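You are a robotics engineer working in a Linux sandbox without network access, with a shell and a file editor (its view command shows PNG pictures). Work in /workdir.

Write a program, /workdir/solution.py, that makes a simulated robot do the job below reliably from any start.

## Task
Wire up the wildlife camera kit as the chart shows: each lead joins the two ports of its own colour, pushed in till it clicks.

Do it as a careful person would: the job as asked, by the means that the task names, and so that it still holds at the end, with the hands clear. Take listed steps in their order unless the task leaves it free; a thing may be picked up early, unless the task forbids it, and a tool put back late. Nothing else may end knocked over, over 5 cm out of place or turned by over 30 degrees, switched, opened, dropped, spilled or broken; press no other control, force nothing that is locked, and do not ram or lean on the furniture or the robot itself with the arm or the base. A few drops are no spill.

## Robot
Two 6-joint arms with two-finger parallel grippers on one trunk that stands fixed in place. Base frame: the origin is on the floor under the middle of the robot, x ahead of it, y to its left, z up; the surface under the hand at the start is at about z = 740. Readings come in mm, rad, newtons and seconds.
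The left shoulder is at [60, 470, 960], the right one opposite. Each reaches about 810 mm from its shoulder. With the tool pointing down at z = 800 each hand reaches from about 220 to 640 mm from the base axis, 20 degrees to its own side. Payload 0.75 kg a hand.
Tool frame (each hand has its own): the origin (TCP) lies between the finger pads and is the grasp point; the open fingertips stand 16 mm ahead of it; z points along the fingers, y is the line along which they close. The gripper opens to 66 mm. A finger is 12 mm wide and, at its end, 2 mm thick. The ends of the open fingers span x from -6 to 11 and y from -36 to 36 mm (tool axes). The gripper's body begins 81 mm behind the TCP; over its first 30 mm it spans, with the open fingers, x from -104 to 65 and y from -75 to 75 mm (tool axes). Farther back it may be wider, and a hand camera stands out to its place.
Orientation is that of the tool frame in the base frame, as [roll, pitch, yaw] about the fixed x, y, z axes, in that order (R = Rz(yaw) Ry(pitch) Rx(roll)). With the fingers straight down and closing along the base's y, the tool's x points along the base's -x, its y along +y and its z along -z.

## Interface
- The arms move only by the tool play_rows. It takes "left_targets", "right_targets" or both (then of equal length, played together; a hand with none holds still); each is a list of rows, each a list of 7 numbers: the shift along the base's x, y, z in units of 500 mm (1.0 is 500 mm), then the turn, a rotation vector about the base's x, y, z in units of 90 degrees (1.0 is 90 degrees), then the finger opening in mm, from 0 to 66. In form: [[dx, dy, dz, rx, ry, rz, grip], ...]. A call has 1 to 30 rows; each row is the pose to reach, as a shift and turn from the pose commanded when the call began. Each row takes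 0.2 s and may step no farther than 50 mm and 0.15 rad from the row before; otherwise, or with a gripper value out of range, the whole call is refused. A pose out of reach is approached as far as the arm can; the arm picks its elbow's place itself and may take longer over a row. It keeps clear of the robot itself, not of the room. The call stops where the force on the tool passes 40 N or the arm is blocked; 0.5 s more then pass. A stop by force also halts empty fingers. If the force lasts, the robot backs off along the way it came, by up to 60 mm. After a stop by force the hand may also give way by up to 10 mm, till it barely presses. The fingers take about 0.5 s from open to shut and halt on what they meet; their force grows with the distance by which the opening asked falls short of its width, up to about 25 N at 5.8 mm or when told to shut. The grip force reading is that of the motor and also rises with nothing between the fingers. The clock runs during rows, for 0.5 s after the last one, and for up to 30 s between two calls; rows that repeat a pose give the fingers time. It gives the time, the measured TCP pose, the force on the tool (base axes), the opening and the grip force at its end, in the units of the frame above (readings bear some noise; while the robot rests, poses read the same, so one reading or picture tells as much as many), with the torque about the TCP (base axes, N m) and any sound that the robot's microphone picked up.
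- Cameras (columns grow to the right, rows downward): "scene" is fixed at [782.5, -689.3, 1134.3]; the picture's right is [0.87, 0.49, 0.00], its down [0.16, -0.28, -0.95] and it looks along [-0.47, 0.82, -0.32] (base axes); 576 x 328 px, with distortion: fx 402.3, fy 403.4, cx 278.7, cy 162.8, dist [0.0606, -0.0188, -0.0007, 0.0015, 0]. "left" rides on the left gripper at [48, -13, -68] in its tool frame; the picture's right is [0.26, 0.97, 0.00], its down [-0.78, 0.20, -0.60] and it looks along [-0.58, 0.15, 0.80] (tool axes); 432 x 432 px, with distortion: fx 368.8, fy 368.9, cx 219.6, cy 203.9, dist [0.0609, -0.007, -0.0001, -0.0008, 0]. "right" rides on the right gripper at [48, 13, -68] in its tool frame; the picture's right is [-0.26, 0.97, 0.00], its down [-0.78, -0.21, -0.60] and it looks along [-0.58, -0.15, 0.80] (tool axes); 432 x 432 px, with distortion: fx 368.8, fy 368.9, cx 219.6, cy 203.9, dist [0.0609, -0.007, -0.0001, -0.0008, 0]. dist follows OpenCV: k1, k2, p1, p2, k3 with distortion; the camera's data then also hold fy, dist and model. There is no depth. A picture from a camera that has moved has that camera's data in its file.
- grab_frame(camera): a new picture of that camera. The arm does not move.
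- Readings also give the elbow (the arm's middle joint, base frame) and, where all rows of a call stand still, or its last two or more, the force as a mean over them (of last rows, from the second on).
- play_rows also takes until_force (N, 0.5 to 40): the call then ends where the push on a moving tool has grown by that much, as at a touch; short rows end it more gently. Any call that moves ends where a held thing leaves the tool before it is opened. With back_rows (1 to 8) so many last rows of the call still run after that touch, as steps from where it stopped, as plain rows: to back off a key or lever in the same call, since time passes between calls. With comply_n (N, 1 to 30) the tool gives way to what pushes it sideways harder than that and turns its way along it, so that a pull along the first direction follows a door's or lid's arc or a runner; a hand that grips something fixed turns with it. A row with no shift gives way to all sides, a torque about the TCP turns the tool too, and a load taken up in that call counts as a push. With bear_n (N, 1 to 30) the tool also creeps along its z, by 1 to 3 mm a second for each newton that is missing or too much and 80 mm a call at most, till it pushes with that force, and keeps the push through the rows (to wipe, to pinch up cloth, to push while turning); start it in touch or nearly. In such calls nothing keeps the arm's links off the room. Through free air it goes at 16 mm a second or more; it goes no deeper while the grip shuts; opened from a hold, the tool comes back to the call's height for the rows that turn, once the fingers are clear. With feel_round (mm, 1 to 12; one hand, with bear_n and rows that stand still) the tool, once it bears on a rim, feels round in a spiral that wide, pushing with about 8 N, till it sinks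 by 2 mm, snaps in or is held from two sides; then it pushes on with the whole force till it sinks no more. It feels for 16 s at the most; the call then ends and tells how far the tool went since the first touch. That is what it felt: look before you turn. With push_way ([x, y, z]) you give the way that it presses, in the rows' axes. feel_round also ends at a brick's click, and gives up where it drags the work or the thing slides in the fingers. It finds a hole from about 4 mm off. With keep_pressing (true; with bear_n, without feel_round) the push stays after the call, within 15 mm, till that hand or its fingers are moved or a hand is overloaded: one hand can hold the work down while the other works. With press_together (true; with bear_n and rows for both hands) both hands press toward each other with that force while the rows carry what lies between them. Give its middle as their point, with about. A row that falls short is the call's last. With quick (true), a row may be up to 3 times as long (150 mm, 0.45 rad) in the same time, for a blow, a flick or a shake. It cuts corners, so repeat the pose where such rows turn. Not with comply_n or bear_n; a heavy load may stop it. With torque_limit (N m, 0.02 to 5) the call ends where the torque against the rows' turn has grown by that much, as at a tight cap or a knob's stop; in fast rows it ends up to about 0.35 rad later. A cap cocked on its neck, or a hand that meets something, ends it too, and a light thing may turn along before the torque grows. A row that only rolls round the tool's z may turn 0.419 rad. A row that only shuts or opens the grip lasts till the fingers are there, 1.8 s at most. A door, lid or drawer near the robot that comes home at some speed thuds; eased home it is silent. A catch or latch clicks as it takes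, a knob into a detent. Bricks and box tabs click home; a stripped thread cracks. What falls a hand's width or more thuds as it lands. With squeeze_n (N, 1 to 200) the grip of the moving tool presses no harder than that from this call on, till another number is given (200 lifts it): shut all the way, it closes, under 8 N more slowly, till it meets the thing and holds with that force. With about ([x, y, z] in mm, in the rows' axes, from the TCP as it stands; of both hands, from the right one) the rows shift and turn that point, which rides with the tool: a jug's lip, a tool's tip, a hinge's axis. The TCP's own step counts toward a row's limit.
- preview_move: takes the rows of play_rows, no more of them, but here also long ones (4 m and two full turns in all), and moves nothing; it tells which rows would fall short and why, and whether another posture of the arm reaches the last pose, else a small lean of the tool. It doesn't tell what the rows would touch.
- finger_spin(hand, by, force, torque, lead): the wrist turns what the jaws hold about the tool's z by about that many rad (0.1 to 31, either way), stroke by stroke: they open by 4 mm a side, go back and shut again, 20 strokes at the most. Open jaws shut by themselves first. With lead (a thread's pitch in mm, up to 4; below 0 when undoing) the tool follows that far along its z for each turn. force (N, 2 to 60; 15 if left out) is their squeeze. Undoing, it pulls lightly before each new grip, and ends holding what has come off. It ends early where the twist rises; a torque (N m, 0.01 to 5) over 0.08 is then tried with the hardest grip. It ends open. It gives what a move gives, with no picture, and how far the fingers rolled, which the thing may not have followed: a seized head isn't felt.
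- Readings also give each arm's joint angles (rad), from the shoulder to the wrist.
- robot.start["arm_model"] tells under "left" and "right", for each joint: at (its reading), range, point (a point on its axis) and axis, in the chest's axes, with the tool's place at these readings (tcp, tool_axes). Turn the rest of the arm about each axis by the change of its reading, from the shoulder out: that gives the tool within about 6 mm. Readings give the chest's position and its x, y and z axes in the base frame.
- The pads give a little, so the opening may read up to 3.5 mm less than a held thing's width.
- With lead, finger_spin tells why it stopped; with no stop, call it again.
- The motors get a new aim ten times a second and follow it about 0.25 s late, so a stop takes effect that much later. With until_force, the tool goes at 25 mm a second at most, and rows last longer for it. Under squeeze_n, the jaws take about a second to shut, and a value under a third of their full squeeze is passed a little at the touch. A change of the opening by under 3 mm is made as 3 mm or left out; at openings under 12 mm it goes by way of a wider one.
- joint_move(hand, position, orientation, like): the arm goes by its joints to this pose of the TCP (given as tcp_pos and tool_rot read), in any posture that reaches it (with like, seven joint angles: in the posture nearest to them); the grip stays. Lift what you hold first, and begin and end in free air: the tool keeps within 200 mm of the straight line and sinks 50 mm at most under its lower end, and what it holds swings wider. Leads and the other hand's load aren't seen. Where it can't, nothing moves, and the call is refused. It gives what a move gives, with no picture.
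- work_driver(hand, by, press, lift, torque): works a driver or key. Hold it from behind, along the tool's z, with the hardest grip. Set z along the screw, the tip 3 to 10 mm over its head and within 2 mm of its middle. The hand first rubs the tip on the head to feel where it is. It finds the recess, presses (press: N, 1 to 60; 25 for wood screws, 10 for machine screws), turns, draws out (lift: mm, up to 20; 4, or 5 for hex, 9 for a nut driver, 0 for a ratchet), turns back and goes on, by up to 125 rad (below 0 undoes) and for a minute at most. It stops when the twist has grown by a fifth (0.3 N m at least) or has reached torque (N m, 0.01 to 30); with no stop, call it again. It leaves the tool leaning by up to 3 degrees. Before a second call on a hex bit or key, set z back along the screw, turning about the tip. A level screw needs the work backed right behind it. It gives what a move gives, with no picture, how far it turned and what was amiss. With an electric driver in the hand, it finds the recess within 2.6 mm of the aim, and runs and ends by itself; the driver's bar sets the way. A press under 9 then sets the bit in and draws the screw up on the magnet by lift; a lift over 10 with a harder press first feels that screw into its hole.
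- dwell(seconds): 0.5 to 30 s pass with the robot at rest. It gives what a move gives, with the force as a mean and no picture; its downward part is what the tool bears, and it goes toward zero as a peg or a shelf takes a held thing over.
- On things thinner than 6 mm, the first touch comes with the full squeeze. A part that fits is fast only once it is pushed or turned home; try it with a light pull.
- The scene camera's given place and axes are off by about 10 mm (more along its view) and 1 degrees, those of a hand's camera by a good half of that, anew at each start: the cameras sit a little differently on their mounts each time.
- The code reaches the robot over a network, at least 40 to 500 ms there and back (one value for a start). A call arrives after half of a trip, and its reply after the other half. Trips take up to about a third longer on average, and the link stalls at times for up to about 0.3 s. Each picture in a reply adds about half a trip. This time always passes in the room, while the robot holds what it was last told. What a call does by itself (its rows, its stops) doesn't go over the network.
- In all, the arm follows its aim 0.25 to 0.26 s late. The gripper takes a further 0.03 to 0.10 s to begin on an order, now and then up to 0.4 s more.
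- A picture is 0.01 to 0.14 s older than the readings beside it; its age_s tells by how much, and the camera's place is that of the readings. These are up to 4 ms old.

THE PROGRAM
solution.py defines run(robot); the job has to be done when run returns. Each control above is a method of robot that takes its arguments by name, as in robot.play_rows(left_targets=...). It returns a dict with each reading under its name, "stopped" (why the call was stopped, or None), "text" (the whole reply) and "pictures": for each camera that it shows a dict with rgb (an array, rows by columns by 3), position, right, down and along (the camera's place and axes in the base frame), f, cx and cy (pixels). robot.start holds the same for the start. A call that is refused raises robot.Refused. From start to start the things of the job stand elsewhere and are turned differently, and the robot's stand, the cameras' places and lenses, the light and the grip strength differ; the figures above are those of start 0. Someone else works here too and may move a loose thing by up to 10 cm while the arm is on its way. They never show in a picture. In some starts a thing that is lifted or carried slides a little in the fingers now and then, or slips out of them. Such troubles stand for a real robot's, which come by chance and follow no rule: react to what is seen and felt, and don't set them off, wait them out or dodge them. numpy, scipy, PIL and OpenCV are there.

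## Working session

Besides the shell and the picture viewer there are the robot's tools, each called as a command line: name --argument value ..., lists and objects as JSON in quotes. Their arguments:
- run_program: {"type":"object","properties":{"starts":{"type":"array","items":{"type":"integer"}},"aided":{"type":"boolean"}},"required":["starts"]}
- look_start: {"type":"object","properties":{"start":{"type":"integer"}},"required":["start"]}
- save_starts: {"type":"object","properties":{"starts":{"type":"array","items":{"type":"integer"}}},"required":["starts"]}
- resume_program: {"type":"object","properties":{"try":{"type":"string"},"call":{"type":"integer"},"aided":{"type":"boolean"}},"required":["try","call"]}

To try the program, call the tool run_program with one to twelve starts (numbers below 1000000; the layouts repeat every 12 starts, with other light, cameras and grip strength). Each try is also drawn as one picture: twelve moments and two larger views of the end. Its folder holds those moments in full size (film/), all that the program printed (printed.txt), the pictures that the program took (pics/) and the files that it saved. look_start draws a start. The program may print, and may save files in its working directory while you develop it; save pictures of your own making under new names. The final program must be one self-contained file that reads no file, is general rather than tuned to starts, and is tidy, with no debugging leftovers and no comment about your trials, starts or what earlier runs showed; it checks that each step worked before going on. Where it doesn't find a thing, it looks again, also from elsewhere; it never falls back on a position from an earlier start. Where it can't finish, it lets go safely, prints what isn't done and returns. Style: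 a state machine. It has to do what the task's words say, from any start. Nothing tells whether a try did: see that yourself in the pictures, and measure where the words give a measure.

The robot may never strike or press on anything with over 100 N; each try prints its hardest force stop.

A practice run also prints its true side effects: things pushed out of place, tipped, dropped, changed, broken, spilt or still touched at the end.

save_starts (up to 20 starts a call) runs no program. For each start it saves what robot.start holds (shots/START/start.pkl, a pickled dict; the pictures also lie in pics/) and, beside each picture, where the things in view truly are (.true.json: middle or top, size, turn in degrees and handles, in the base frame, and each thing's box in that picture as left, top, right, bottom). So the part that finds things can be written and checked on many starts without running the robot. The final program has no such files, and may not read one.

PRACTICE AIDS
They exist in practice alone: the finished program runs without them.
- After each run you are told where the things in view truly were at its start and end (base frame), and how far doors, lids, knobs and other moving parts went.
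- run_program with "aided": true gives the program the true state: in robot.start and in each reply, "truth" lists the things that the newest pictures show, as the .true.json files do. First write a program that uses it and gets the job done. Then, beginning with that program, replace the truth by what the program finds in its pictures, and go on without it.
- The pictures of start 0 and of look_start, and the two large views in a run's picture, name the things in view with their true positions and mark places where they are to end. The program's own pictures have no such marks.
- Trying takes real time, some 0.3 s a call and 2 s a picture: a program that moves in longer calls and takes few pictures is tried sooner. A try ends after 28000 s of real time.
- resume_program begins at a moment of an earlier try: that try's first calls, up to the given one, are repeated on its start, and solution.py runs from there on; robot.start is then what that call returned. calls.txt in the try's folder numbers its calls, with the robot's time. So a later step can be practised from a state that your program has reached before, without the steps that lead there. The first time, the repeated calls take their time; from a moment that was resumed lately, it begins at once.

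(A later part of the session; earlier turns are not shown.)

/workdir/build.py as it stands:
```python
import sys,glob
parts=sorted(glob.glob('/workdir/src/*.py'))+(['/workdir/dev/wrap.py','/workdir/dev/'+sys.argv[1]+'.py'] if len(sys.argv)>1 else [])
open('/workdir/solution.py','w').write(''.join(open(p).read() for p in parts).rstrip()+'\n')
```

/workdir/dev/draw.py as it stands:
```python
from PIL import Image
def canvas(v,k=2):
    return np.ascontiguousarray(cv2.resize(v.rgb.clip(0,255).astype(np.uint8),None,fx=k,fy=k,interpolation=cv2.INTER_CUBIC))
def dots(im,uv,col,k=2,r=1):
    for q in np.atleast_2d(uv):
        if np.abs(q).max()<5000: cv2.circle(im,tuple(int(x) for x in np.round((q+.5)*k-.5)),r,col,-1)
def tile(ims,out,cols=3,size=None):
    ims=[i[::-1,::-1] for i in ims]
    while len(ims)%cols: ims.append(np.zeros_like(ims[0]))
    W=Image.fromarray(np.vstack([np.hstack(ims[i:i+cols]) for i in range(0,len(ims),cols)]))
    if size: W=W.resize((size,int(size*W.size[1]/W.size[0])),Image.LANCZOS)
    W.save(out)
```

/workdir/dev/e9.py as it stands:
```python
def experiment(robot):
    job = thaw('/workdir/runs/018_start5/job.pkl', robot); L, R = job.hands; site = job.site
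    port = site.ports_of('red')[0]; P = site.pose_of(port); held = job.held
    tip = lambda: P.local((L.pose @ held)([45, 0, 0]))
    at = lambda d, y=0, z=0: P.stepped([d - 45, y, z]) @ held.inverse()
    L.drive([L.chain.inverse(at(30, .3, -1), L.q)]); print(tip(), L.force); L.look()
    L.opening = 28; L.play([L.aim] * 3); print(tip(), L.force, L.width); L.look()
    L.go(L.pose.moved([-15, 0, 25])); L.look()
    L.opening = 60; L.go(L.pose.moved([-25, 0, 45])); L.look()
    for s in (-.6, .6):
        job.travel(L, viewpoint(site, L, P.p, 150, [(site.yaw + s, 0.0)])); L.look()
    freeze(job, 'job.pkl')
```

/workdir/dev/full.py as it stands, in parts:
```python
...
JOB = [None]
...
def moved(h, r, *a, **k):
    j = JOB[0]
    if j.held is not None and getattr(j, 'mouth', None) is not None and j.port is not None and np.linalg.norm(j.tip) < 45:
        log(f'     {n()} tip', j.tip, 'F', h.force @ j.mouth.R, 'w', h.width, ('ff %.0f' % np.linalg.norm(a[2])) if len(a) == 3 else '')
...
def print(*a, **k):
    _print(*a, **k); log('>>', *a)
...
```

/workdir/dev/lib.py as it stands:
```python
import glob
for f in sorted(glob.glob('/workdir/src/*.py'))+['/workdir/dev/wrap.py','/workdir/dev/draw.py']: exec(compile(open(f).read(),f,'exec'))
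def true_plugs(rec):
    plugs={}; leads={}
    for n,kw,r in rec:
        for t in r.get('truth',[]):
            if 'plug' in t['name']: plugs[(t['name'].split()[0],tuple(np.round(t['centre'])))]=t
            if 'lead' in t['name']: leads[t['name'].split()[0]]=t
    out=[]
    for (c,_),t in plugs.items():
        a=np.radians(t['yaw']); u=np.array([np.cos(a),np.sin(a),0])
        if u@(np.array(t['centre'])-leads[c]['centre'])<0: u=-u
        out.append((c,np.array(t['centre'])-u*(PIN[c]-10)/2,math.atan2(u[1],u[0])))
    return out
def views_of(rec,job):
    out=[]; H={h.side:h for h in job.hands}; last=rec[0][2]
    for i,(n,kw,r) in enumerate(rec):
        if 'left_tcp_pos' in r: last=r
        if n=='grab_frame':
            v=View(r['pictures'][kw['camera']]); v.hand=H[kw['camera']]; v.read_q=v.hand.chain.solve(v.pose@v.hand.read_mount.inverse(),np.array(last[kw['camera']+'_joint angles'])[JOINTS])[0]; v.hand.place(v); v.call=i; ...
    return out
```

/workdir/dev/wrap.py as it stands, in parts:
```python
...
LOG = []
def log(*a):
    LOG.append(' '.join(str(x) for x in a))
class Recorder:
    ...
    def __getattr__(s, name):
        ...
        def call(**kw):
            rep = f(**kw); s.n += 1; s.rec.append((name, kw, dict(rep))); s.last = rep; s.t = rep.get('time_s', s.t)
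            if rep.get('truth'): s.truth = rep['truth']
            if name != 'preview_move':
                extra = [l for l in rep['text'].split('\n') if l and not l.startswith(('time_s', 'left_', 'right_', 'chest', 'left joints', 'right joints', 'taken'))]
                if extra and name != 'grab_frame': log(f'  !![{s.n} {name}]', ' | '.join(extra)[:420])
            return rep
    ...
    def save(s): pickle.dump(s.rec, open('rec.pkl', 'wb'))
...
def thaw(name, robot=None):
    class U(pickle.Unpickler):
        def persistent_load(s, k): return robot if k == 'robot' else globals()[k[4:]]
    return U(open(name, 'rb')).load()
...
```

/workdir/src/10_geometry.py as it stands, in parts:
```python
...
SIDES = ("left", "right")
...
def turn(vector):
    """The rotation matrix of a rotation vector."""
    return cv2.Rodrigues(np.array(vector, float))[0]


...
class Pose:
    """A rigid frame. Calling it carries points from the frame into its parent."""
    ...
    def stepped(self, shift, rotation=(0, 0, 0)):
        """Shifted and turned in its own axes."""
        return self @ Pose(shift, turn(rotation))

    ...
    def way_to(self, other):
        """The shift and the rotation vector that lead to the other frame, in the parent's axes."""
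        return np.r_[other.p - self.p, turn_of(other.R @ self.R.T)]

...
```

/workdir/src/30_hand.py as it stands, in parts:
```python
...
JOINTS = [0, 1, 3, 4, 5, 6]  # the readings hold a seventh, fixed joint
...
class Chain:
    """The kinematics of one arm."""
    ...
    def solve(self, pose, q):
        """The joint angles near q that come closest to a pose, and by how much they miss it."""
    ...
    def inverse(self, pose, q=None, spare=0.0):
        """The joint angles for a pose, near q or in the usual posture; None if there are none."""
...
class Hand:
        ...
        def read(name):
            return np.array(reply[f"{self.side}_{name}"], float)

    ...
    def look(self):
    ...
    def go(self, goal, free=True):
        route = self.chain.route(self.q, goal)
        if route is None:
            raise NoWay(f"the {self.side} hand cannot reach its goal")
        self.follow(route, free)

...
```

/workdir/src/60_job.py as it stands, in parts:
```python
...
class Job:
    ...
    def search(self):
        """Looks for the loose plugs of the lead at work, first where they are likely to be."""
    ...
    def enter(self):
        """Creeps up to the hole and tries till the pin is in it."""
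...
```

```bash
cd /workdir && cat > dev/lg.sh <<'EOF'
#!/bin/bash
# lg.sh RUN FROM TO : compact log between calls
python3 - "$@" <<'PY'
import sys,re,glob
d=glob.glob('/workdir/runs/'+sys.argv[1]+'*')[0]; a,b=int(sys.argv[2]),int(sys.argv[3]); skip=sys.argv[4] if len(sys.argv)>4 else 'scan'
n=0
for l in open(d+'/log.txt'):
    m=re.match(r'\s*(?:!!)?\[?(\d+) ',l)
    if m: n=int(m.group(1))
    l=re.sub(r'\|? ?stops so far: \d+(, the hardest at \d+ N)?( \|)?','',l.rstrip())
    if re.match(r'\s*!!\[\d+ \w+\]\s*$',l) or re.search(skip,l): continue
    l=l.replace('; the commanded pose is now the measured one','').replace(' (the readings are from after the stop)','').replace('the force on the tool passed its limit','limit')
    if a<=n<=b: print(re.sub(r' +',' ',l).replace('[ ','[').replace(' ]',']').replace('. ',' ').replace('.]',']').replace(' w 13.9','')[:230])
PY
EOF
chmod +x dev/lg.sh; sed -i "s/'right joints', 'taken'/'right joints', 'taken', 'stops so far'/" dev/wrap.py; dev/lg.sh 021 203 345 'scan|track'
```

```text
 203 tip [-25.7 -4.3 -2.2] F [3.2 -9 -4.5] w 14.1
 204 hold [-4.1 0.5 14.4]r[-1.9 -162.2 -0.2] w 14.1
 204 sight True [-1.3 -0.5 0] tip [-25.3 -3 -1.8]
 entry [0 0] 0.0
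[204 274s] enter red left
 205 tip [-5.2 -3.2 1.8] F [-4.5 3.7 2.3] w 14.1
 206 tip [-3.5 -2.3 1.2] F [-2.9 2 0.9] w 14.1
 207 sight True [-1.5 -0.1 -0.3] tip [-3.8 -2.6 1.3]
 208 tip [-2.8 -2.7 0.8] F [-4.4 2.6 1.4] w 14.1
 209 tip [-2.2 -2.3 0.9] F [-3 1.8 1.2] w 14.1
 210 tip [-1.1 -1.4 -0.4] F [-3.8 2.7 1.5] w 14.1
 211 tip [1.4 -1.3 -0] F [-4.9 2.7 0.5] w 14.1
 212 tip [3.6 -0.8 1.6] F [-5.7 1.8 -1.4] w 14.1 ff 3
 213 tip [8.3 0.7 1.4] F [-7.1 3.3 -1.4] w 14.1 ff 6
[213 283s] push red left
 214 tip [11.1 -0 -0] F [-7.6 5.8 2.3] w 14.1 ff 2
 215 tip [11.2 -0.1 -0.1] F [-11.1 7.5 3.3] w 14.1 ff 2
 216 tip [12.3 -0.2 -0.8] F [-12 6 3.1] w 14.1 ff 4
 217 tip [12.4 -0.1 -0.7] F [-7 -2.4 -2.9] w 14.1 ff 7
 218 tip [12.5 0.1 -0.7] F [-6.4 -3.5 -2.6] ff 10
 219 tip [13 0.4 -0.6] F [-15.3 2.7 -2.9] ff 12
 220 tip [14 0.3 -0.5] F [-23.2 9.3 0.3] w 14.1 ff 14
 221 tip [14.1 0.5 -0.5] F [-24.6 7.6 -0.6] w 14.1 ff 17
 222 tip [14.3 0.5 -0.6] F [-22.8 3 1.2] w 14.1 ff 20
 223 tip [14.4 0.8 -0.7] F [-28.3 6.1 0.6] w 14.1 ff 22
 224 tip [14.5 0.9 -0.8] F [-29 4.4 -1.2] w 14.1 ff 24
 !![225 play_rows] stopped in row 2 (left hand): the arm was blocked
 225 tip [14 -0 -0.6] F [0.7 -0.8 2.8] w 14.1 ff 27
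 !![226 play_rows] stopped in row 3 (left hand): the arm was blocked
 226 tip [14.8 -0.3 -1] F [0.3 -2.1 2] w 14.1 ff 27
 227 tip [15.6 1.2 -0.9] F [-35.8 9.4 -6.6] ff 27
 !![228 play_rows] stopped in row 2 (left hand): the arm was blocked
 228 tip [15.1 -0.3 -0.9] F [0.5 -1.7 2.3] ff 27
[228 299s] release red left
 229 tip [15.1 -0.1 -0.7] F [0.1 -2 -5.6] ff 0
 230 tip [15.1 -0.1 -0.7] F [1.1 -1.6 -7.6] ff 0
 232 released [-29.9 0 0]r[0 0 0] False
[232 304s] choose red left
 pick red left [448.5 127 776.1]h0 grip [-8.3 -0 14]r[0 160 0] port [478.4 127.1 776.1] cost 0.3
[232 304s] regrip red left
 241 grasped [0.1 0 17.1]r[0 -163 0] wanted [-3 0 16]r[0 -160 0]
 242 hold [-0.2 -0.4 18.8]r[0.5 -162.9 1]
 242 sight True [-0.6 -0 -0.6] tip [11.6 -0.8 4.7]
[242 311s] push red left
 243 tip [12.2 -0.1 -1.2] F [-11.1 7.1 -6.9] ff 2
 244 tip [12.4 0.1 -1.2] F [-12.7 7.7 -2] ff 4
 245 tip [12.5 0.1 -1.2] F [-4.6 -5 -3.3] ff 7
 246 tip [12.6 0.3 -1.3] F [-9.7 -2.6 -1.6] ff 10
 247 tip [12.6 0.5 -1.3] F [-19.3 5.7 -2.6] ff 12
 248 tip [12.6 0.5 -1.7] F [-24.2 8.5 -4.8] ff 14
 249 tip [12.7 0.7 -1.8] F [-24.9 6.2 -5.7] ff 17
 250 tip [12.8 0.6 -1.9] F [-25 6.5 -6] ff 20
 251 tip [12.9 0.9 -1.8] F [-29.7 7.7 -5.9] ff 22
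 252 tip [13 0.9 -1.8] F [-31.1 6 -6.1] ff 24
 253 tip [13.8 1.5 -1.3] F [-33 8.3 -4.8] ff 27
 !![254 play_rows] stopped in row 1 (left hand): the arm was blocked
 254 tip [13.2 -0.1 -1.5] F [1.3 -2.7 1.5] ff 30
 !![255 play_rows] stopped in row 3 (left hand): the arm was blocked
 255 tip [22.3 2.3 5] F [0.8 -2.3 0.4] w 0.0 ff 30
>> Setback in push: the red plug is not squarely in the fingers
[255 324s] recover red left
[255 324s] free_hand red left
 256 tip [19.1 0 4.6] F [3.1 -4.3 -3] w 0.0 ff 0
[258 328s] choose red left
[258 328s] inspect red left
 260 inspected red [-27.9 0 0]r[-13.4 0 0] False
[260 330s] choose red left
 pick red left [450.5 127 776.1]h0 grip [-8.3 -0 14]r[0 160 0] port [478.4 127.1 776.1] cost 0.5
[260 330s] regrip red left
 269 grasped [-3.4 0 18.3]r[0 -158 0] wanted [-3 0 16]r[0 -160 0]
 270 hold [-3.8 -0.4 19.2]r[0.2 -157.9 0.4]
 270 sight True [-0.4 -0.2 -0.6] tip [16 0.5 5.3]
[270 338s] push red left
 271 tip [16.7 -0 -3] F [-3.1 3.7 -7] ff 2
 272 tip [16.8 0 -3.2] F [-9.9 5.9 -5] ff 4
 273 tip [17 0.1 -3.1] F [-0.7 -6.5 -9.4] ff 7
 274 tip [17.1 0.4 -3.1] F [-2.6 -7.2 -9.9] ff 10
 275 tip [17.1 0.4 -3.2] F [-7.5 -3.2 -10.4] ff 12
 276 tip [17.1 0.5 -3.2] F [-7.6 -5 -8.7] ff 14
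 277 tip [17 0.6 -3.3] F [-15.2 -1.3 -10.7] ff 17
 278 tip [17 0.7 -3.3] F [-17.4 -0.1 -11.2] ff 20
 279 tip [17.3 0.8 -3.2] F [-17 -3.3 -8.2] ff 22
 280 tip [17.3 1 -3.3] F [-24.6 2.5 -10] ff 24
 281 tip [17.3 1.4 -3.4] F [-26 -0.6 -10.7] ff 27
 !![282 play_rows] stopped in row 2 (left hand): the arm was blocked
 282 tip [17 -0.2 -3.6] F [0.5 0.1 0.6] ff 30
 !![283 play_rows] stopped in row 3 (left hand): the arm was blocked
 283 tip [17.3 -0.4 -3.3] F [0.5 -1.8 0.6] ff 30
 !![284 play_rows] stopped in row 3 (left hand): the arm was blocked
 284 tip [17.4 -0.7 -3.2] F [2 -2 1] ff 30
 !![285 play_rows] stopped in row 3 (left hand): the arm was blocked
 285 tip [17.6 -0.4 -3] F [1.3 -2.1 -0.4] ff 30
[285 355s] release red left
 286 tip [17.6 -0.3 -2.9] F [-1.5 -0.1 -6.4] ff 0
 287 tip [17.6 -0.2 -2.8] F [0.1 -0.6 -8.6] ff 0
 289 released [-27.4 0 0]r[-6.3 0 0] False
[289 360s] choose red left
 pick red left [450.9 127 776.1]h0 grip [-8.3 -0 14]r[0 160 0] port [478.4 127.1 776.1] cost 0.4
[289 360s] regrip red left
 298 grasped [0.2 0 19.9]r[0 -158.4 0] wanted [-3 0 16]r[0 -160 0]
 299 hold [-0.2 -0.7 20.4]r[-0.3 -158.5 -0.2]
 299 sight True [-0.5 -0.1 -0.8] tip [16 -0.5 6.8]
[299 367s] push red left
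 300 tip [16.7 0.3 -3.5] F [-9 5.1 -9.7] ff 2
 301 tip [16.9 0.5 -3.9] F [-12.4 5.9 -2.4] ff 4
 302 tip [17 0.7 -3.6] F [-3.5 -3.9 -12.9] ff 7
 303 tip [17.1 0.7 -3.6] F [-5.8 -5.7 -8.7] ff 10
 304 tip [17 0.9 -3.5] F [-16.2 2.9 -14.4] ff 12
 305 tip [17.3 1.1 -3.4] F [-14.8 2.1 -12.1] ff 14
 306 tip [17.4 1.2 -3.5] F [-19.6 2.8 -12.4] ff 17
 307 tip [17.6 1.4 -3.5] F [-25.5 7.1 -12.2] ff 20
 308 tip [19.9 1.6 -1.6] F [-26 4.7 -10.1] ff 22
 309 tip [20.7 1.4 -1.4] F [-30.9 11.3 -4.8] ff 22
 !![310 play_rows] stopped in row 2 (left hand): the held thing left the tool
>> Setback in push: the red plug is not squarely in the fingers
[310 379s] recover red left
[310 379s] free_hand red left
[313 383s] choose red left
[313 383s] inspect red left
 315 inspected red [-27.3 0 0]r[-10.5 0 0] False
[315 385s] choose red left
 pick red left [451 127 776.1]h0 grip [-8.3 -0 14]r[0 160 0] port [478.4 127.1 776.1] cost 0.5
[315 385s] regrip red left
 324 grasped [-1.6 -0 17.1]r[0 -165.3 0] wanted [-3 0 16]r[0 -160 0]
 325 hold [-1.9 -0.5 18.3]r[0.7 -164.8 0.6]
 325 sight True [-0.5 0.2 -0.7] tip [16.6 0.2 6.9]
[325 393s] push red left
 326 tip [16.9 -0.6 -3.5] F [-6.4 3.1 -13.2] ff 2
 327 tip [17.1 -0.6 -3.7] F [-8.7 2.7 -10.9] ff 4
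 328 tip [17.2 -0.4 -3.6] F [-4.7 -3.9 -16] ff 7
 329 tip [17.4 -0.2 -3.5] F [-6 -4.9 -14.4] ff 10
 330 tip [17.4 0 -3.7] F [-13.3 0.2 -16.4] ff 12
 331 tip [17.4 0.1 -3.7] F [-14.3 0.2 -17.8] ff 14
 332 tip [17.5 0.4 -3.8] F [-20.3 2.4 -17.2] ff 17
 333 tip [17.7 0.4 -3.7] F [-21 2.7 -12.4] ff 20
 334 tip [17.7 0.4 -3.9] F [-25.6 4.5 -13.4] ff 22
 335 tip [18 1 -3.7] F [-28.4 4.8 -13.6] ff 24
 336 tip [18.9 1.1 -3.1] F [-30.4 5.5 -12.1] ff 27
 !![337 play_rows] stopped in row 1 (left hand): the arm was blocked
 337 tip [18.6 -0.5 -3.2] F [2.2 -2.2 -0.6] ff 30
 !![338 play_rows] stopped in row 4 (left hand): the arm was blocked
 338 tip [21.8 -0.6 -1.9] F [2.8 -3.1 0.8] ff 30
 !![339 play_rows] stopped in row 3 (left hand): the held thing left the tool
>> Setback in push: the red plug is not squarely in the fingers
[339 409s] recover red left
[339 409s] free_hand red left
[342 412s] choose red left
[342 412s] inspect red left
 344 inspected red [-26.4 0 0]r[-13.1 0 0] False
[344 414s] choose red left
 pick red left [451.9 127 776.1]h0 grip [-8.3 -0 14]r[0 160 0] port [478.4 127.1 776.1] cost 0.5
[344 414s] regrip red left
```

```bash
cd /workdir && dev/lg.sh 021 345 700 'scan|track|take_up|free_hand|recover|entry|carry|release |enter' | grep -v "ff 0" | awk '{ if ($2=="tip" && $0 !~ /ff/ ) next; print }' | cut -c1-150
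```

```text
 353 grasped [0.6 0 16.9]r[0 -164.8 0] wanted [-3 0 16]r[0 -160 0]
 354 hold [0.7 -0.3 18.5]r[0.8 -164.5 1]
 354 sight True [-0.7 0.2 -0.6] tip [18.5 -0.1 6]
[354 423s] push red left
 355 tip [19.1 -0.5 -3.2] F [-9.9 5.3 -8.9] ff 2
 356 tip [19.2 -0.2 -3.5] F [-13.8 6.4 -6] ff 4
 357 tip [19.3 -0.1 -3.4] F [-1.9 -6.1 -10] ff 7
 358 tip [19.4 0.1 -3.4] F [-5.5 -4.7 -11.6] ff 10
 359 tip [19.4 0.4 -3.4] F [-14.5 2.3 -15] ff 12
 360 tip [19.4 0.8 -3.1] F [-14.2 -0.8 -12.8] ff 14
 361 tip [19.4 0.6 -3.1] F [-22.2 4.8 -11.7] ff 17
 362 tip [19.6 1 -3.1] F [-27.7 6.7 -11.5] ff 20
 363 tip [19.7 1.1 -3] F [-28.5 7.6 -12.9] ff 22
 364 tip [20.9 1.2 -2.5] F [-29.2 6.1 -10] w 14.1 ff 24
 365 tip [25.2 1.6 -0.4] F [-29.5 6.4 -8.5] ff 24
 !![366 play_rows] stopped in row 2 (left hand): limit at 54 N
 366 tip [42.5 4 9.1] F [1.6 -2.1 0.9] w 0.0 ff 24
>> Setback in push: the red plug is not squarely in the fingers
[369 439s] choose red left
[369 439s] inspect red left
 371 inspected red [-25.8 0 0]r[-11 0 0] False
[371 441s] choose red left
 pick red left [452.6 127 776.1]h0 grip [-8.3 -0 14]r[0 160 0] port [478.4 127.1 776.1] cost 0.5
[371 441s] regrip red left
 380 grasped [-2.8 0 16.3]r[0 -164.4 0] wanted [-3 0 16]r[0 -160 0]
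 381 hold [-3 -0.2 17.2]r[0.1 -164.3 0.7]
 381 sight True [-0.8 0.2 -0.9] tip [18.5 -0.2 6]
[381 449s] push red left
 382 tip [19.2 -0.5 -3.3] F [-11.2 7.8 -7.8] ff 2
 383 tip [19.4 -0.2 -3.9] F [-16.7 11.2 0.3] ff 4
 384 tip [19.5 -0 -3.7] F [-6.5 -2.2 -6.4] ff 7
 385 tip [19.6 0.3 -3.7] F [-12.5 1.4 -11] ff 10
 386 tip [19.6 0.4 -3.7] F [-14.8 1.4 -12.5] ff 12
 387 tip [19.8 0.5 -4] F [-19.8 3.5 -12.4] ff 14
 388 tip [19.8 0.6 -3.9] F [-20.6 2.3 -14.2] ff 17
 389 tip [19.8 0.7 -4] F [-24.5 3 -13.4] ff 20
 390 tip [20 0.6 -3.9] F [-26.3 3.3 -15.1] ff 22
 391 tip [20.1 0.7 -4] F [-31.1 6.4 -12.9] ff 24
 !![392 play_rows] stopped in row 2 (left hand): the arm was blocked
 392 tip [19.4 -0.6 -4.3] F [1.6 -0.4 1.5] ff 27
 393 tip [20.4 1.2 -4] F [-28.8 2.2 -14.8] ff 27
 !![394 play_rows] stopped in row 2 (left hand): the arm was blocked
 394 tip [19.4 -0.7 -4.5] F [1.2 -1.1 1.5] ff 30
 !![395 play_rows] stopped in row 4 (left hand): limit at 40 N
 395 tip [19.7 -0.5 -3.9] F [0.7 -0.9 1.8] ff 30
 !![396 play_rows] stopped in row 4 (left hand): limit at 40 N
 396 tip [19.6 -0.8 -4.1] F [1 -2 2] ff 30
 400 released [-25.4 0 0]r[-7.7 0 0] False
[400 470s] choose red left
 pick yellow left [268.9 233.2 747.7]h100 grip [-8.3 -0 14]r[0 160 0] port [478.1 252.6 775.8] cost 0.3
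[411 483s] choose yellow left
 pick yellow left [268.6 232.1 748.1]h99 grip [-8.3 -0 14]r[0 160 0] port [478.1 252.6 775.8] cost 0.3
 428 grasped [-2.8 -0 16.4]r[0 -161 0] wanted [-3 0 16]r[0 -160 0]
 430 hold [-2.8 -0.1 16.2]r[0.5 -160.7 -0.3]
 433 hold [-2.8 -0.1 16.1]r[-0 -161 -0.2]
 433 sight True [-0.7 -0.8 -0.3] tip [-25.5 3.7 -4.8]
 436 sight True [-1 -0.5 -0.5] tip [-5.1 -0.4 -0.8]
 441 tip [4.8 -0 0.6] F [-0.5 -1.1 -3.8] ff 3
[441 527s] push yellow left
 442 tip [9.6 -0.1 -0.3] F [-6.3 4.7 0.5] ff 2
 443 tip [12 0 -0.4] F [-9.2 4.4 4.2] ff 2
 444 tip [13.9 0.1 -0.6] F [-12.4 6.5 5.5] ff 2
 445 tip [16.3 -0.1 -0.9] F [-12.2 6 5.1] ff 2
 446 tip [17.3 -0.1 -1.1] F [-12 4.7 8.2] ff 2
 447 tip [17.9 -0 -1.1] F [-19.5 7.8 8.5] ff 4
 448 tip [18.2 0.1 -0.9] F [-8.6 -0.7 1.6] ff 7
 449 tip [18.3 0.2 -1] F [-11.8 0.2 2.6] ff 10
 450 tip [19.9 0.2 -0.3] F [-12.9 1.7 0.5] ff 12
 451 tip [21.4 0.6 -0.4] F [-21.6 6.9 0.7] ff 12
 452 tip [23.6 0.3 -0.3] F [-20.7 5.5 0.9] ff 12
 453 tip [25.2 0.7 -0.3] F [-17.8 4.3 2.6] ff 12
 454 tip [26.8 0.9 -0.3] F [-20.6 6.3 1.4] ff 12
 455 tip [28.2 0.6 -0.3] F [-20.8 6.4 2.4] ff 12
 !![456 play_rows] heard: snap 
 456 tip [30 0.9 -0.3] F [-21.1 6.4 2.2] ff 12
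 460 released [-15 0 0]r[0 0 0] True
[460 546s] choose yellow left
 pick yellow left [321.2 -79.5 747.9]h-86 grip [-8.3 -0 14]r[0 160 0] port [478.8 20.4 776] cost 0.3
 471 grasped [-4 0 15.6]r[0 -159.6 0] wanted [-3 0 16]r[0 -160 0]
 473 hold [-4 -0 15.8]r[-0.1 -160.2 0.4]
 476 hold [-4 0 15.9]r[-0.1 -160.1 0.4]
 476 sight True [-0.8 0.4 0.5] tip [-22.4 2.3 -5.9]
 479 sight True [-1 1 0.3] tip [-5.3 -2.2 0.3]
 484 tip [4.6 0.1 0.1] F [-6 4.3 -1] ff 3
[484 574s] push yellow left
 485 tip [10.5 0.2 -0.2] F [-6.2 8.1 2.2] ff 2
 486 tip [14.3 0.1 -0.3] F [-9.4 9.8 3.9] ff 2
 487 tip [17.8 0.4 -0.3] F [-10.8 10.5 2.8] ff 2
 488 tip [18.7 0.1 -0.4] F [-12.9 12.7 3.9] ff 2
 489 tip [19.1 -0.1 -0.6] F [-14.9 13.7 4.3] ff 4
 490 tip [19.8 0.3 -0.5] F [-5.3 -1.9 -2.6] ff 7
 491 tip [20.5 0.5 -0.5] F [-5.7 -5.2 -0.4] ff 10
 492 tip [23.2 0.7 -0.6] F [-9.2 -2.2 -3.6] ff 12
 493 tip [26.4 0.8 -0.8] F [-17.5 9.2 0] ff 12
 !![494 play_rows] heard: snap 
 494 tip [30.6 0.8 -0.6] F [-19 9.1 1.4] ff 12
 498 released [-15 0 0]r[0 0 0] True
[498 589s] choose yellow left
 pick blue right [260.3 -192 747.6]h-90 grip [-8.3 -0 14]r[0 160 0] port [479.6 -229.6 776] cost 0.7
 509 grasped [-4.5 -0 16.7]r[0 -160.8 0] wanted [-3 0 16]r[0 -160 0]
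 511 hold [-4.5 -0.2 16.6]r[0.3 -161 -0.1]
 514 hold [-4.5 -0.3 16.4]r[0.7 -161.1 -0.4]
 514 sight True [-1.2 1.3 -0.8] tip [-21.5 -1.6 -3.4]
 517 sight True [-1.3 1.1 -0.8] tip [-4.7 1.2 -0.7]
 522 tip [5.4 -0.1 0.2] F [-6.9 -4 1.4] ff 3
[522 621s] push blue right
 523 tip [8.9 0 0] F [-8.9 -5.9 2.7] ff 2
 524 tip [10.6 -0 -0.5] F [-13 -5.8 5.5] ff 2
 525 tip [11.1 -0.1 -0.6] F [-13.7 -6.3 6.9] ff 2
 526 tip [13.8 -0.2 -0.2] F [-13.2 -5.7 5.3] ff 4
 !![527 play_rows] heard: snap 
 527 tip [15.3 -0.3 -0.3] F [-18 -7 6.8] ff 4
 531 released [-15 0 0]r[0 0 0] True
[531 630s] choose blue right
 pick blue right [279.5 -16.8 748.3]h110 grip [-8.3 -0 14]r[0 160 0] port [479.1 -72 776.1] cost 0.3
 542 grasped [-1.7 0 16]r[0 -160.5 0] wanted [-3 0 16]r[0 -160 0]
 544 hold [-1.2 -0.1 15.9]r[0 -160.2 0.4]
 548 hold [-1.1 -0 15.7]r[-0.1 -160.3 0.4]
 548 sight True [-0.4 1.4 -0.2] tip [-21.6 -1.4 -3.4]
 551 sight True [-0.8 0.6 -0.9] tip [-4 1.6 -1.3]
 556 tip [1.1 0.6 0.2] F [-4.6 -2.3 1.1] ff 3
 557 tip [4.6 -0.4 1.1] F [-3.1 1.8 -0.8] ff 6
[557 667s] push blue right
 558 tip [7.2 0.3 -0.1] F [-10.2 -7.2 1.6] ff 2
 559 tip [8.8 0 -0.3] F [-12.6 -10.6 6] ff 2
 560 tip [9.3 0.2 -0.5] F [-14.5 -13.1 7.4] ff 2
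 561 tip [12.2 0.1 -0.5] F [-9.1 -3.5 4.8] ff 4
 !![562 play_rows] heard: snap 
 562 tip [14 0 -0.8] F [-18 -12.7 7.3] ff 4
 566 released [-15 0 0]r[0 0 0] True
[566 677s] choose blue right
 pick red left [453 127 776.1]h0 grip [-8.3 -0 14]r[0 160 0] port [478.4 127.1 776.1] cost 0.4
[566 677s] regrip red right
 577 grasped [-2.4 0 15.6]r[0 -160.5 0] wanted [-3 0 16]r[0 -160 0]
 578 hold [-2.5 -0.1 15.9]r[-0.5 -160.9 0.2]
 578 sight True [-0.7 0.4 -0.6] tip [19.3 0.1 1.5]
[578 691s] push red left
 579 tip [20 -0.4 -0.9] F [-13.1 7.8 5.1] ff 2
 580 tip [20.2 -0.5 -1.3] F [-16.2 8.8 8.3] ff 4
 581 tip [20.3 -0.3 -1.2] F [-5.9 -3.4 1.3] ff 7
 582 tip [20.3 -0.2 -1.2] F [-11.4 0 -0.3] ff 10
 583 tip [20.3 -0.1 -1.2] F [-14.3 2.3 1.5] ff 12
 584 tip [20.3 -0.1 -1.2] F [-21.5 6 1.6] ff 14
 585 tip [20.2 0.1 -1.3] F [-27.3 8.6 1.5] ff 17
 586 tip [20.8 0.3 -1.1] F [-23.8 4.2 -2] ff 20
 587 tip [22.5 0.5 -0.6] F [-25.7 2.5 -1.9] ff 22
 588 tip [25.1 0.7 -0.9] F [-27.2 6.8 2.1] ff 22
 589 tip [28.2 0.7 -0.9] F [-25.4 6.1 0] ff 22
 !![590 play_rows] heard: snap 
 590 tip [30.3 0.8 -0.8] F [-30.2 7.5 0.1] ff 22
 594 released [-15 0 0]r[-7 0 0] True
[594 708s] choose red left
[594 708s] inspect red left
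 598 inspected green [-15 0 0]r[-4.1 0 0] True
 600 inspected green [-15 0 0]r[-3.5 0 0] True
 602 inspected blue [-15 0 0]r[-3.7 0 0] True
 604 inspected blue [-15 0 0]r[18.7 0 0] True
 606 inspected red [-15 0 0]r[-3.7 0 0] True
 610 inspected red [-15 0 0]r[-14.2 0 0] True
 612 inspected yellow [-15 0 0]r[2.3 0 0] True
 614 inspected yellow [-15 0 0]r[-5.8 0 0] True
[614 740s] choose yellow left
[614 740s] park yellow left
[616 744s] report yellow
>> calls 616 sim 744 real 855 s cpu 38
```

```bash
cd /workdir && cat > dev/pics.py <<'EOF'
import sys,glob,pickle
from PIL import Image,ImageDraw
# pics.py RUN COLS SIZE calls... [crop=x0,y0,x1,y1]
d=glob.glob('/workdir/runs/'+sys.argv[1]+'*')[0]; cols,size=int(sys.argv[2]),int(sys.argv[3])
rec=pickle.load(open(d+'/rec.pkl','rb')); crop=None; calls=[]; off=0
for a in sys.argv[4:]:
    if a.startswith('crop='): crop=tuple(map(int,a[5:].split(',')))
    elif a.startswith('off='): off=int(a[4:])
    else: calls.append(int(a))
W=Image.new('RGB',(size*cols,size*((len(calls)+cols-1)//cols)))
for i,c in enumerate(calls):
    n,kw,r=rec[c-off]; im=Image.fromarray(r['pictures'][kw['camera']]['rgb'][...,:3]).rotate(180)
    if crop: im=im.crop(crop)
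    im=im.resize((size,size),Image.LANCZOS); ImageDraw.Draw(im).text((3,3),f"{c} {kw['camera']}",fill=(255,0,255)); W.paste(im,((i%cols)*size,(i//cols)*size))
W.save('/tmp/a.png')
EOF
python3 dev/pics.py 021 4 400 204 207 234 240 242 260 268 270 297 299 315 344 crop=90,130,350,390
```

```text
(no output)
```

View /tmp/a.png

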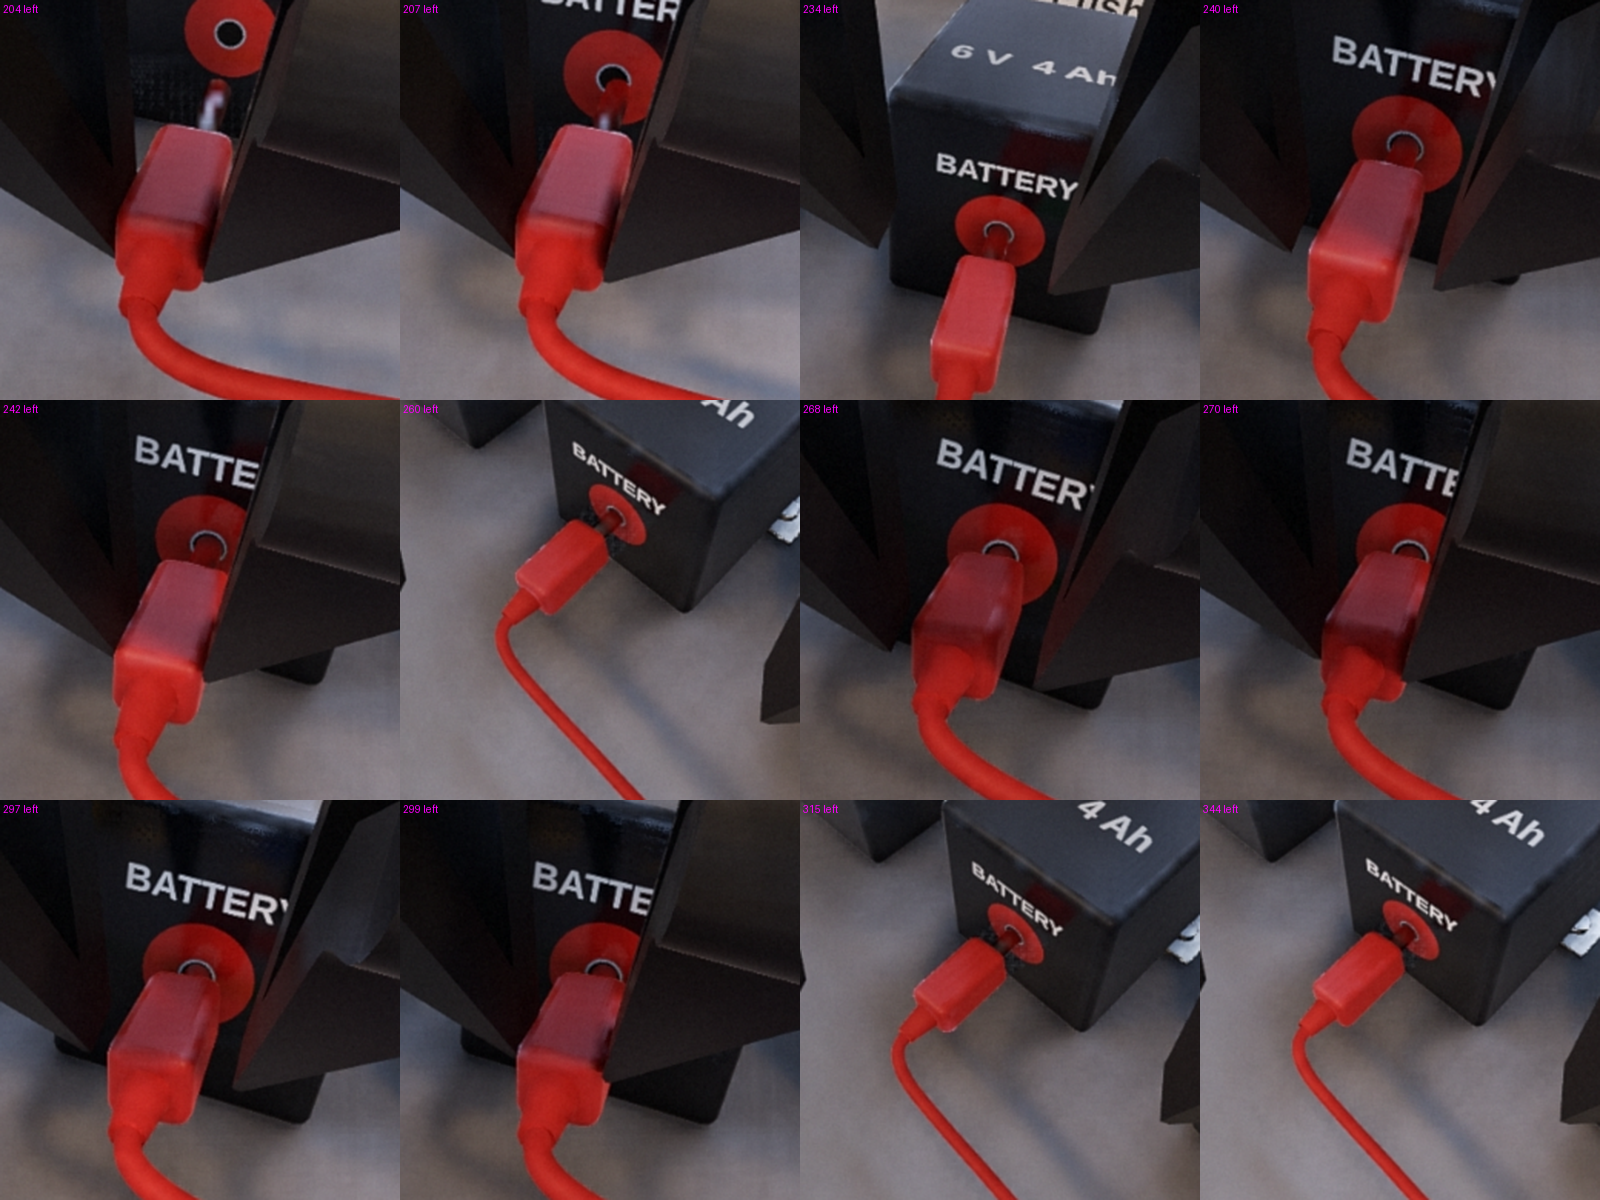

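```bash
cd /workdir && cat > dev/b2.py <<'EOF'
exec(open('/workdir/dev/lib.py').read())
import sys
rec=pickle.load(open(sys.argv[1]+'/rec.pkl','rb'))
ch={s:Chain(rec[0][2],s) for s in SIDES}
rp=lambda r,s:Pose(r[s+'_tcp_pos'],Rotation.from_euler('xyz',r[s+'_tool_rot']).as_matrix())
aim={s:rp(rec[0][2],s) for s in SIDES}
import re
for i,(n,kw,r) in enumerate(rec):
    if n=='joint_move': aim[kw['hand']]=Pose(kw['position'],Rotation.from_euler('xyz',kw['orientation']).as_matrix())
    if n!='play_rows': continue
    s=[s for s in SIDES if s+'_targets' in kw][0]; rows=np.array(kw[s+'_targets'])
    A=[aim[s].moved(x[:3]*500,x[3:6]*math.pi/2) for x in rows]
    m=re.search(r'stopped in row (\d+)',r['text']); k=int(m.group(1))-1 if m else len(A)-1
    now=rp(r,s); q=np.array(r[s+'_joint angles'])[JOINTS]; qc=ch[s].solve(A[k],q)[0]; w=now.way_to(A[k])
    if abs(qc-q)[0]>.1 or r['stopped']: print(i,s[0],f'{k+1}/{len(A)}',((qc-q)*1e3).round(),'pos %.0f ang %.3f'%(np.linalg.norm(w[:3]),np.linalg.norm(w[3:])),str(r['stopped'])[:18])
    aim[s]=now if r['stopped'] else A[-1]
EOF
python3 dev/b2.py runs/021_start5
cat > dev/e11.py <<'EOF'
exec(open('/workdir/dev/full.py').read())
def experiment(robot):
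    job = JOB[0] = thaw('/workdir/runs/021_start5/job_204_enter.pkl', robot); robot.n = job.call; h = job.hand
    job.enter(); ax = job.mouth.R[:, 0]; del LOG[:]
    def at(d, y, z, pitch, yaw):
        plug = Pose([d, y, z], turn([0, math.radians(pitch), math.radians(yaw)])).stepped([-45, 0, 0])
        return job.mouth @ plug @ job.held.inverse()
    out = []
    for case in ((0,0,0,0),(0,0,3,0),(0,0,-3,0),(0,0,0,3),(0,0,0,-3),(0,1.2,0,0),(0,-1.2,0,0),(1.2,0,0,0),(-1.2,0,0,0),(0,0,0,0)):
        h.go(at(4, *case), free=False); line = []
        for d in (7, 9.5, 11.5, 13.5, 15.5, 17):
            h.go(at(d, *case), free=False); line.append(f'{job.tip}{(h.force @ job.mouth.R).round()}')
        h.look(); out.append(f'{case} {robot.n} ' + ' '.join(line))
    open('out.txt', 'w').write('\n'.join(out).replace('. ', ' ').replace('  ', ' '))
EOF
python3 build.py e11
```

```text
174 r 2/2 [-110.  -23.  -32.  -36.  -22.   -4.] pos 76 ang 0.117 None
175 r 2/2 [-124.  -21.  -35.  -41.  -20.   -6.] pos 84 ang 0.126 None
176 r 2/2 [-138.  -15.  -39.  -37.  -16.   -5.] pos 92 ang 0.139 stopped in row 2 (
177 r 3/3 [-140.  -12.  -37.  -47.  -19.   -1.] pos 93 ang 0.140 stopped in row 3 (
178 r 3/3 [-136.  -16.  -34.  -45.  -22.   -2.] pos 92 ang 0.138 stopped in row 3 (
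179 r 3/3 [-140.  -11.  -40.  -47.  -16.   -7.] pos 94 ang 0.136 stopped in row 3 (
180 r 3/3 [-138.  -16.  -33.  -46.  -22.   -5.] pos 93 ang 0.137 stopped in row 3 (
181 r 3/3 [-138.  -17.  -31.  -52.  -30.   -3.] pos 94 ang 0.139 stopped in row 3 (
182 r 4/4 [-129.  -39.  -24.  -49.   -9.    4.] pos 92 ang 0.141 None
223 l 2/2 [-110.  -25.  -39.  -39.  -28.  -19.] pos 69 ang 0.111 None
224 l 2/2 [-122.  -29.  -36.  -43.  -31.  -19.] pos 76 ang 0.120 None
225 l 2/2 [-137.  -32.  -36.  -48.  -35.  -29.] pos 84 ang 0.125 stopped in row 2 (
226 l 3/3 [-131.  -38.  -32.  -56.  -33.  -16.] pos 83 ang 0.130 stopped in row 3 (
227 l 3/3 [-130.  -18.  -52.  -51.  -25.  -18.] pos 81 ang 0.124 None
228 l 2/2 [-134.  -17.  -47.  -50.  -26.  -26.] pos 82 ang 0.120 stopped in row 2 (
251 l 2/2 [-107.  -23.  -43.  -43.  -28.   -4.] pos 70 ang 0.123 None
252 l 2/2 [-119.  -24.  -47.  -46.  -31.   -5.] pos 77 ang 0.134 None
253 l 2/2 [-131.  -22.  -50.  -46.  -33.   -8.] pos 82 ang 0.139 None
254 l 1/2 [-147.  -19.  -52.  -51.  -35.  -15.] pos 91 ang 0.144 stopped in row 1 (
255 l 3/3 [-134.  -23.  -48.  -39.  -25.   -9.] pos 82 ang 0.137 stopped in row 3 (
279 l 2/2 [-105.  -36.  -33.  -45.  -23.    7.] pos 68 ang 0.122 None
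280 l 2/2 [-118.  -30.  -46.  -47.  -23.    4.] pos 75 ang 0.133 None
281 l 2/2 [-130.  -35.  -48.  -48.  -26.   -2.] pos 83 ang 0.143 None
282 l 2/2 [-142.  -36.  -47.  -54.  -31.    1.] pos 90 ang 0.154 stopped in row 2 (
283 l 3/3 [-144.  -48.  -39.  -45.  -25.   -5.] pos 90 ang 0.153 stopped in row 3 (
284 l 3/3 [-146.  -39.  -52.  -44.  -21.   -6.] pos 92 ang 0.160 stopped in row 3 (
285 l 3/3 [-148.  -42.  -54.  -34.  -23.  -17.] pos 92 ang 0.155 stopped in row 3 (
308 l 2/2 [-103.  -33.  -37.  -45.  -25.    6.] pos 69 ang 0.125 None
309 l 2/2 [-105.  -12.  -45.  -40.  -19.   -1.] pos 65 ang 0.110 None
310 l 2/2 [-80. -16. -16. -33. -11.  13.] pos 49 ang 0.084 stopped in row 2 (
334 l 2/2 [-108.  -43.  -46.  -36.  -32.    7.] pos 77 ang 0.153 None
335 l 2/2 [-117.  -39.  -49.  -38.  -33.    5.] pos 81 ang 0.156 None
336 l 2/2 [-131.  -41.  -52.  -38.  -36.   -2.] pos 88 ang 0.167 None
337 l 1/2 [-146.  -33.  -55.  -40.  -33.   -5.] pos 94 ang 0.169 stopped in row 1 (
338 l 4/4 [-142.  -41.  -55.  -36.  -25.   -7.] pos 94 ang 0.168 stopped in row 4 (
339 l 3/3 [-109.  -16.  -32.  -31.  -21.   14.] pos 66 ang 0.123 stopped in row 3 (
363 l 2/2 [-108.  -38.  -44.  -28.  -35.   -0.] pos 76 ang 0.150 None
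364 l 2/2 [-119.  -36.  -48.  -30.  -37.    3.] pos 81 ang 0.158 None
365 l 2/2 [-116.  -22.  -47.  -25.  -27.    1.] pos 74 ang 0.138 None
366 l 2/2 [-99. -15. -30. -18. -16.  -5.] pos 60 ang 0.104 stopped in row 2 (
390 l 2/2 [-109.  -46.  -46.  -30.  -31.    1.] pos 78 ang 0.153 None
391 l 2/2 [-121.  -41.  -51.  -35.  -31.    8.] pos 83 ang 0.164 None
392 l 2/2 [-134.  -44.  -51.  -42.  -37.    9.] pos 91 ang 0.177 stopped in row 2 (
393 l 3/3 [-129.  -49.  -52.  -38.  -35.    6.] pos 90 ang 0.175 None
394 l 2/2 [-147.  -39.  -57.  -39.  -34.    0.] pos 97 ang 0.178 stopped in row 2 (
395 l 4/4 [-144.  -51.  -54.  -40.  -38.    4.] pos 99 ang 0.189 stopped in row 4 (
396 l 4/4 [-146.  -52.  -54.  -39.  -39.    5.] pos 100 ang 0.192 stopped in row 4 (
587 l 2/2 [-105.  -24.  -38.  -38.  -26.   -4.] pos 67 ang 0.115 None
588 l 2/2 [-105.  -17.  -44.  -33.  -16.   -7.] pos 66 ang 0.109 None
589 l 2/2 [-105.  -17.  -44.  -29.  -14.  -10.] pos 66 ang 0.107 None
590 l 2/2 [-108.  -15.  -46.  -23.  -17.  -12.] pos 67 ang 0.111 None
```

resume_program --try "021_start5" --call 204 --aided true

```text
start 5: the program ran to its end; ended at 354 s after 89 calls; force stops 1, the hardest at 40 N; side effects: wild red lead a is still touched; picture: runs/022_start5/film.png
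truly, at the start (base frame, mm): blue lead middle [260.0, -36.0, 744.0]; blue plug middle [260.0, 121.0, 747.0], turned -93.0 degrees; blue plug middle [260.0, -193.0, 747.0], turned -90.0 degrees; yellow lead middle [305.0, 30.0, 743.0]; yellow plug middle [269.0, 242.0, 747.0], turned -87.0 degrees; yellow plug middle [340.0, -182.0, 747.0], turned -80.0 degrees; red lead middle [377.0, -50.0, 744.0]; red plug middle [377.0, 115.0, 747.0], turned -89.0 degrees; red plug middle [377.0, -215.0, 747.0], turned -94.0 degrees; green lead middle [429.0, -28.0, 743.0]; green plug middle [415.0, 178.0, 747.0], turned -93.0 degrees; green plug middle [443.0, -235.0, 747.0], turned -90.0 degrees
truly, at the end (base frame, mm): blue lead middle [260.0, -36.0, 744.0]; blue plug middle [260.0, 121.0, 747.0], turned -93.0 degrees; blue plug middle [260.0, -193.0, 747.0], turned -90.0 degrees; yellow lead middle [305.0, 30.0, 743.0]; yellow plug middle [269.0, 242.0, 747.0], turned -87.0 degrees; yellow plug middle [340.0, -182.0, 747.0], turned -121.0 degrees; red lead middle [415.0, 12.0, 772.0]; red plug middle [457.0, 125.0, 776.0], turned 98.0 degrees; red plug middle [475.0, -27.0, 776.0], turned 64.0 degrees; green lead middle [418.0, -192.0, 773.0]; green plug middle [467.0, -119.0, 776.0], turned -53.0 degrees; green plug middle [467.0, -355.0, 776.0], turned 90.0 degrees; wiring chart middle [768.0, -64.0, 873.0], turned -103.0 degrees
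calls 293 sim 354 real 135 s cpu 2
```

```bash
cd /workdir && cat runs/022_start5/out.txt
```

```text
(0, 0, 0, 0) 221 [ 5.7 -0.2 0.2][-5 3 1.] [ 7.8 -0.1 -0.2][-5 3 1.] [ 9.1 -0.2 -0.2][-7 3 1.] [11 -0.2 -0.4][-7 6 4.] [11.9 0 -1.3][-11  9  5.] [12  0 -1.3][-11  7  6.]
(0, 0, 3, 0) 229 [ 5.4 0.6 -1.1][ 1 -1 -5.] [ 5.9 0.8 -1.2][-6 4 0.] [ 8.8 0.8 -1.5][-6 4 -0.] [10.1 0.8 -1.6][-8 5 4.] [10.8 0.6 -1.9][-14  9  4.] [10.9 0.7 -2.1][-13 10  5.]
(0, 0, -3, 0) 237 [ 1.9 -2.9 -1.3][-6 2 -4.] [ 1.7 -3.6 -3.1][-13  8  5.] [ 1.7 -4.9 -3.9][-13  5  4.] [ 1.8 -5.2 -4.2][-14  7  5.] [ 2 -6 -5.][-16  7  4.] [ 2 -8.2 -6.4][-15  7  2.]
(0, 0, 0, 3) 245 [ 4.3 0.4 -1.5][-3 2 -7.] [10.1 0.7 -1.7][-5 4 1.] [10.5 0.7 -1.4][-3 1 -7.] [11  0.6 -1.9][-9 6 4.] [11.2 0.6 -2 ][-10  7  3.] [12.2 0.8 -2 ][-10  6  6.]
(0, 0, 0, -3) 253 [ 3.3 -0.9 -1.4][-7 4 0.] [ 3.5 -0.8 -2.1][-11  7  4.] [ 3.8 -0.9 -2.8][-15  8  6.] [ 3.8 -1.1 -3 ][-16 10  6.] [ 4 -1.4 -4.3][-18 10  7.] [ 4 -1.9 -5.1][-19 11  6.]
(0, 1.2, 0, 0) 261 [ 1.9 -0.5 -0.2][-9 5 2.] [ 2.6 -1.6 -1.7][-9 6 1.] [ 5 -0.2 -3.7][-7 4 -0.] [ 9.6 -0.2 -3.1][-4 2 -1.] [10.6 -0.2 -2.8][-4 1 -7.] [10.6 0.3 -2.5][-5 2 -8.]
(0, -1.2, 0, 0) 269 [ 6  0.2 -2.4][-6 5 1.] [ 9.1 0.1 -2.3][-5 4 1.] [10.1 0.3 -2.1][-5 5 1.] [11.4 0.2 -2.6][-5 4 2.] [12.4 0.3 -2.3][-10  6  3.] [13.7 0.4 -2.7][-10  6  5.]
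(1.2, 0, 0, 0) 277 [ 3.3 -0.5 -1.2][-6 4 0.] [ 6.9 0.1 -2.3][-6 4 0.] [ 8.2 0.3 -2 ][-3 1 -6.] [10.1 0.4 -2 ][-4 2 1.] [11.1 0.5 -2.4][-5 5 0.] [11.9 0.6 -2.2][-7 5 2.]
(-1.2, 0, 0, 0) 285 [ 3.2 -1.3 -1.7][-8 6 2.] [ 7.6 0.2 -2.1][-5 5 0.] [ 8.7 0.1 -2.2][-5 4 1.] [11.2 0.4 -2.1][-6 5 1.] [12  0.4 -2.5][-8 7 3.] [12.7 0.4 -2.5][-9 8 4.]
(0, 0, 0, 0) 293 [ 4  0 -1.9][-1 -2 -8.] [ 6.5 0.4 -2 ][-4 2 2.] [ 9.5 0.5 -2.2][-5 3 1.] [11  0.5 -2.5][-6 4 1.] [12.6 0.4 -2.6][-8 6 4.] [13.8 0.4 -2.4][-8 5 5.]
```

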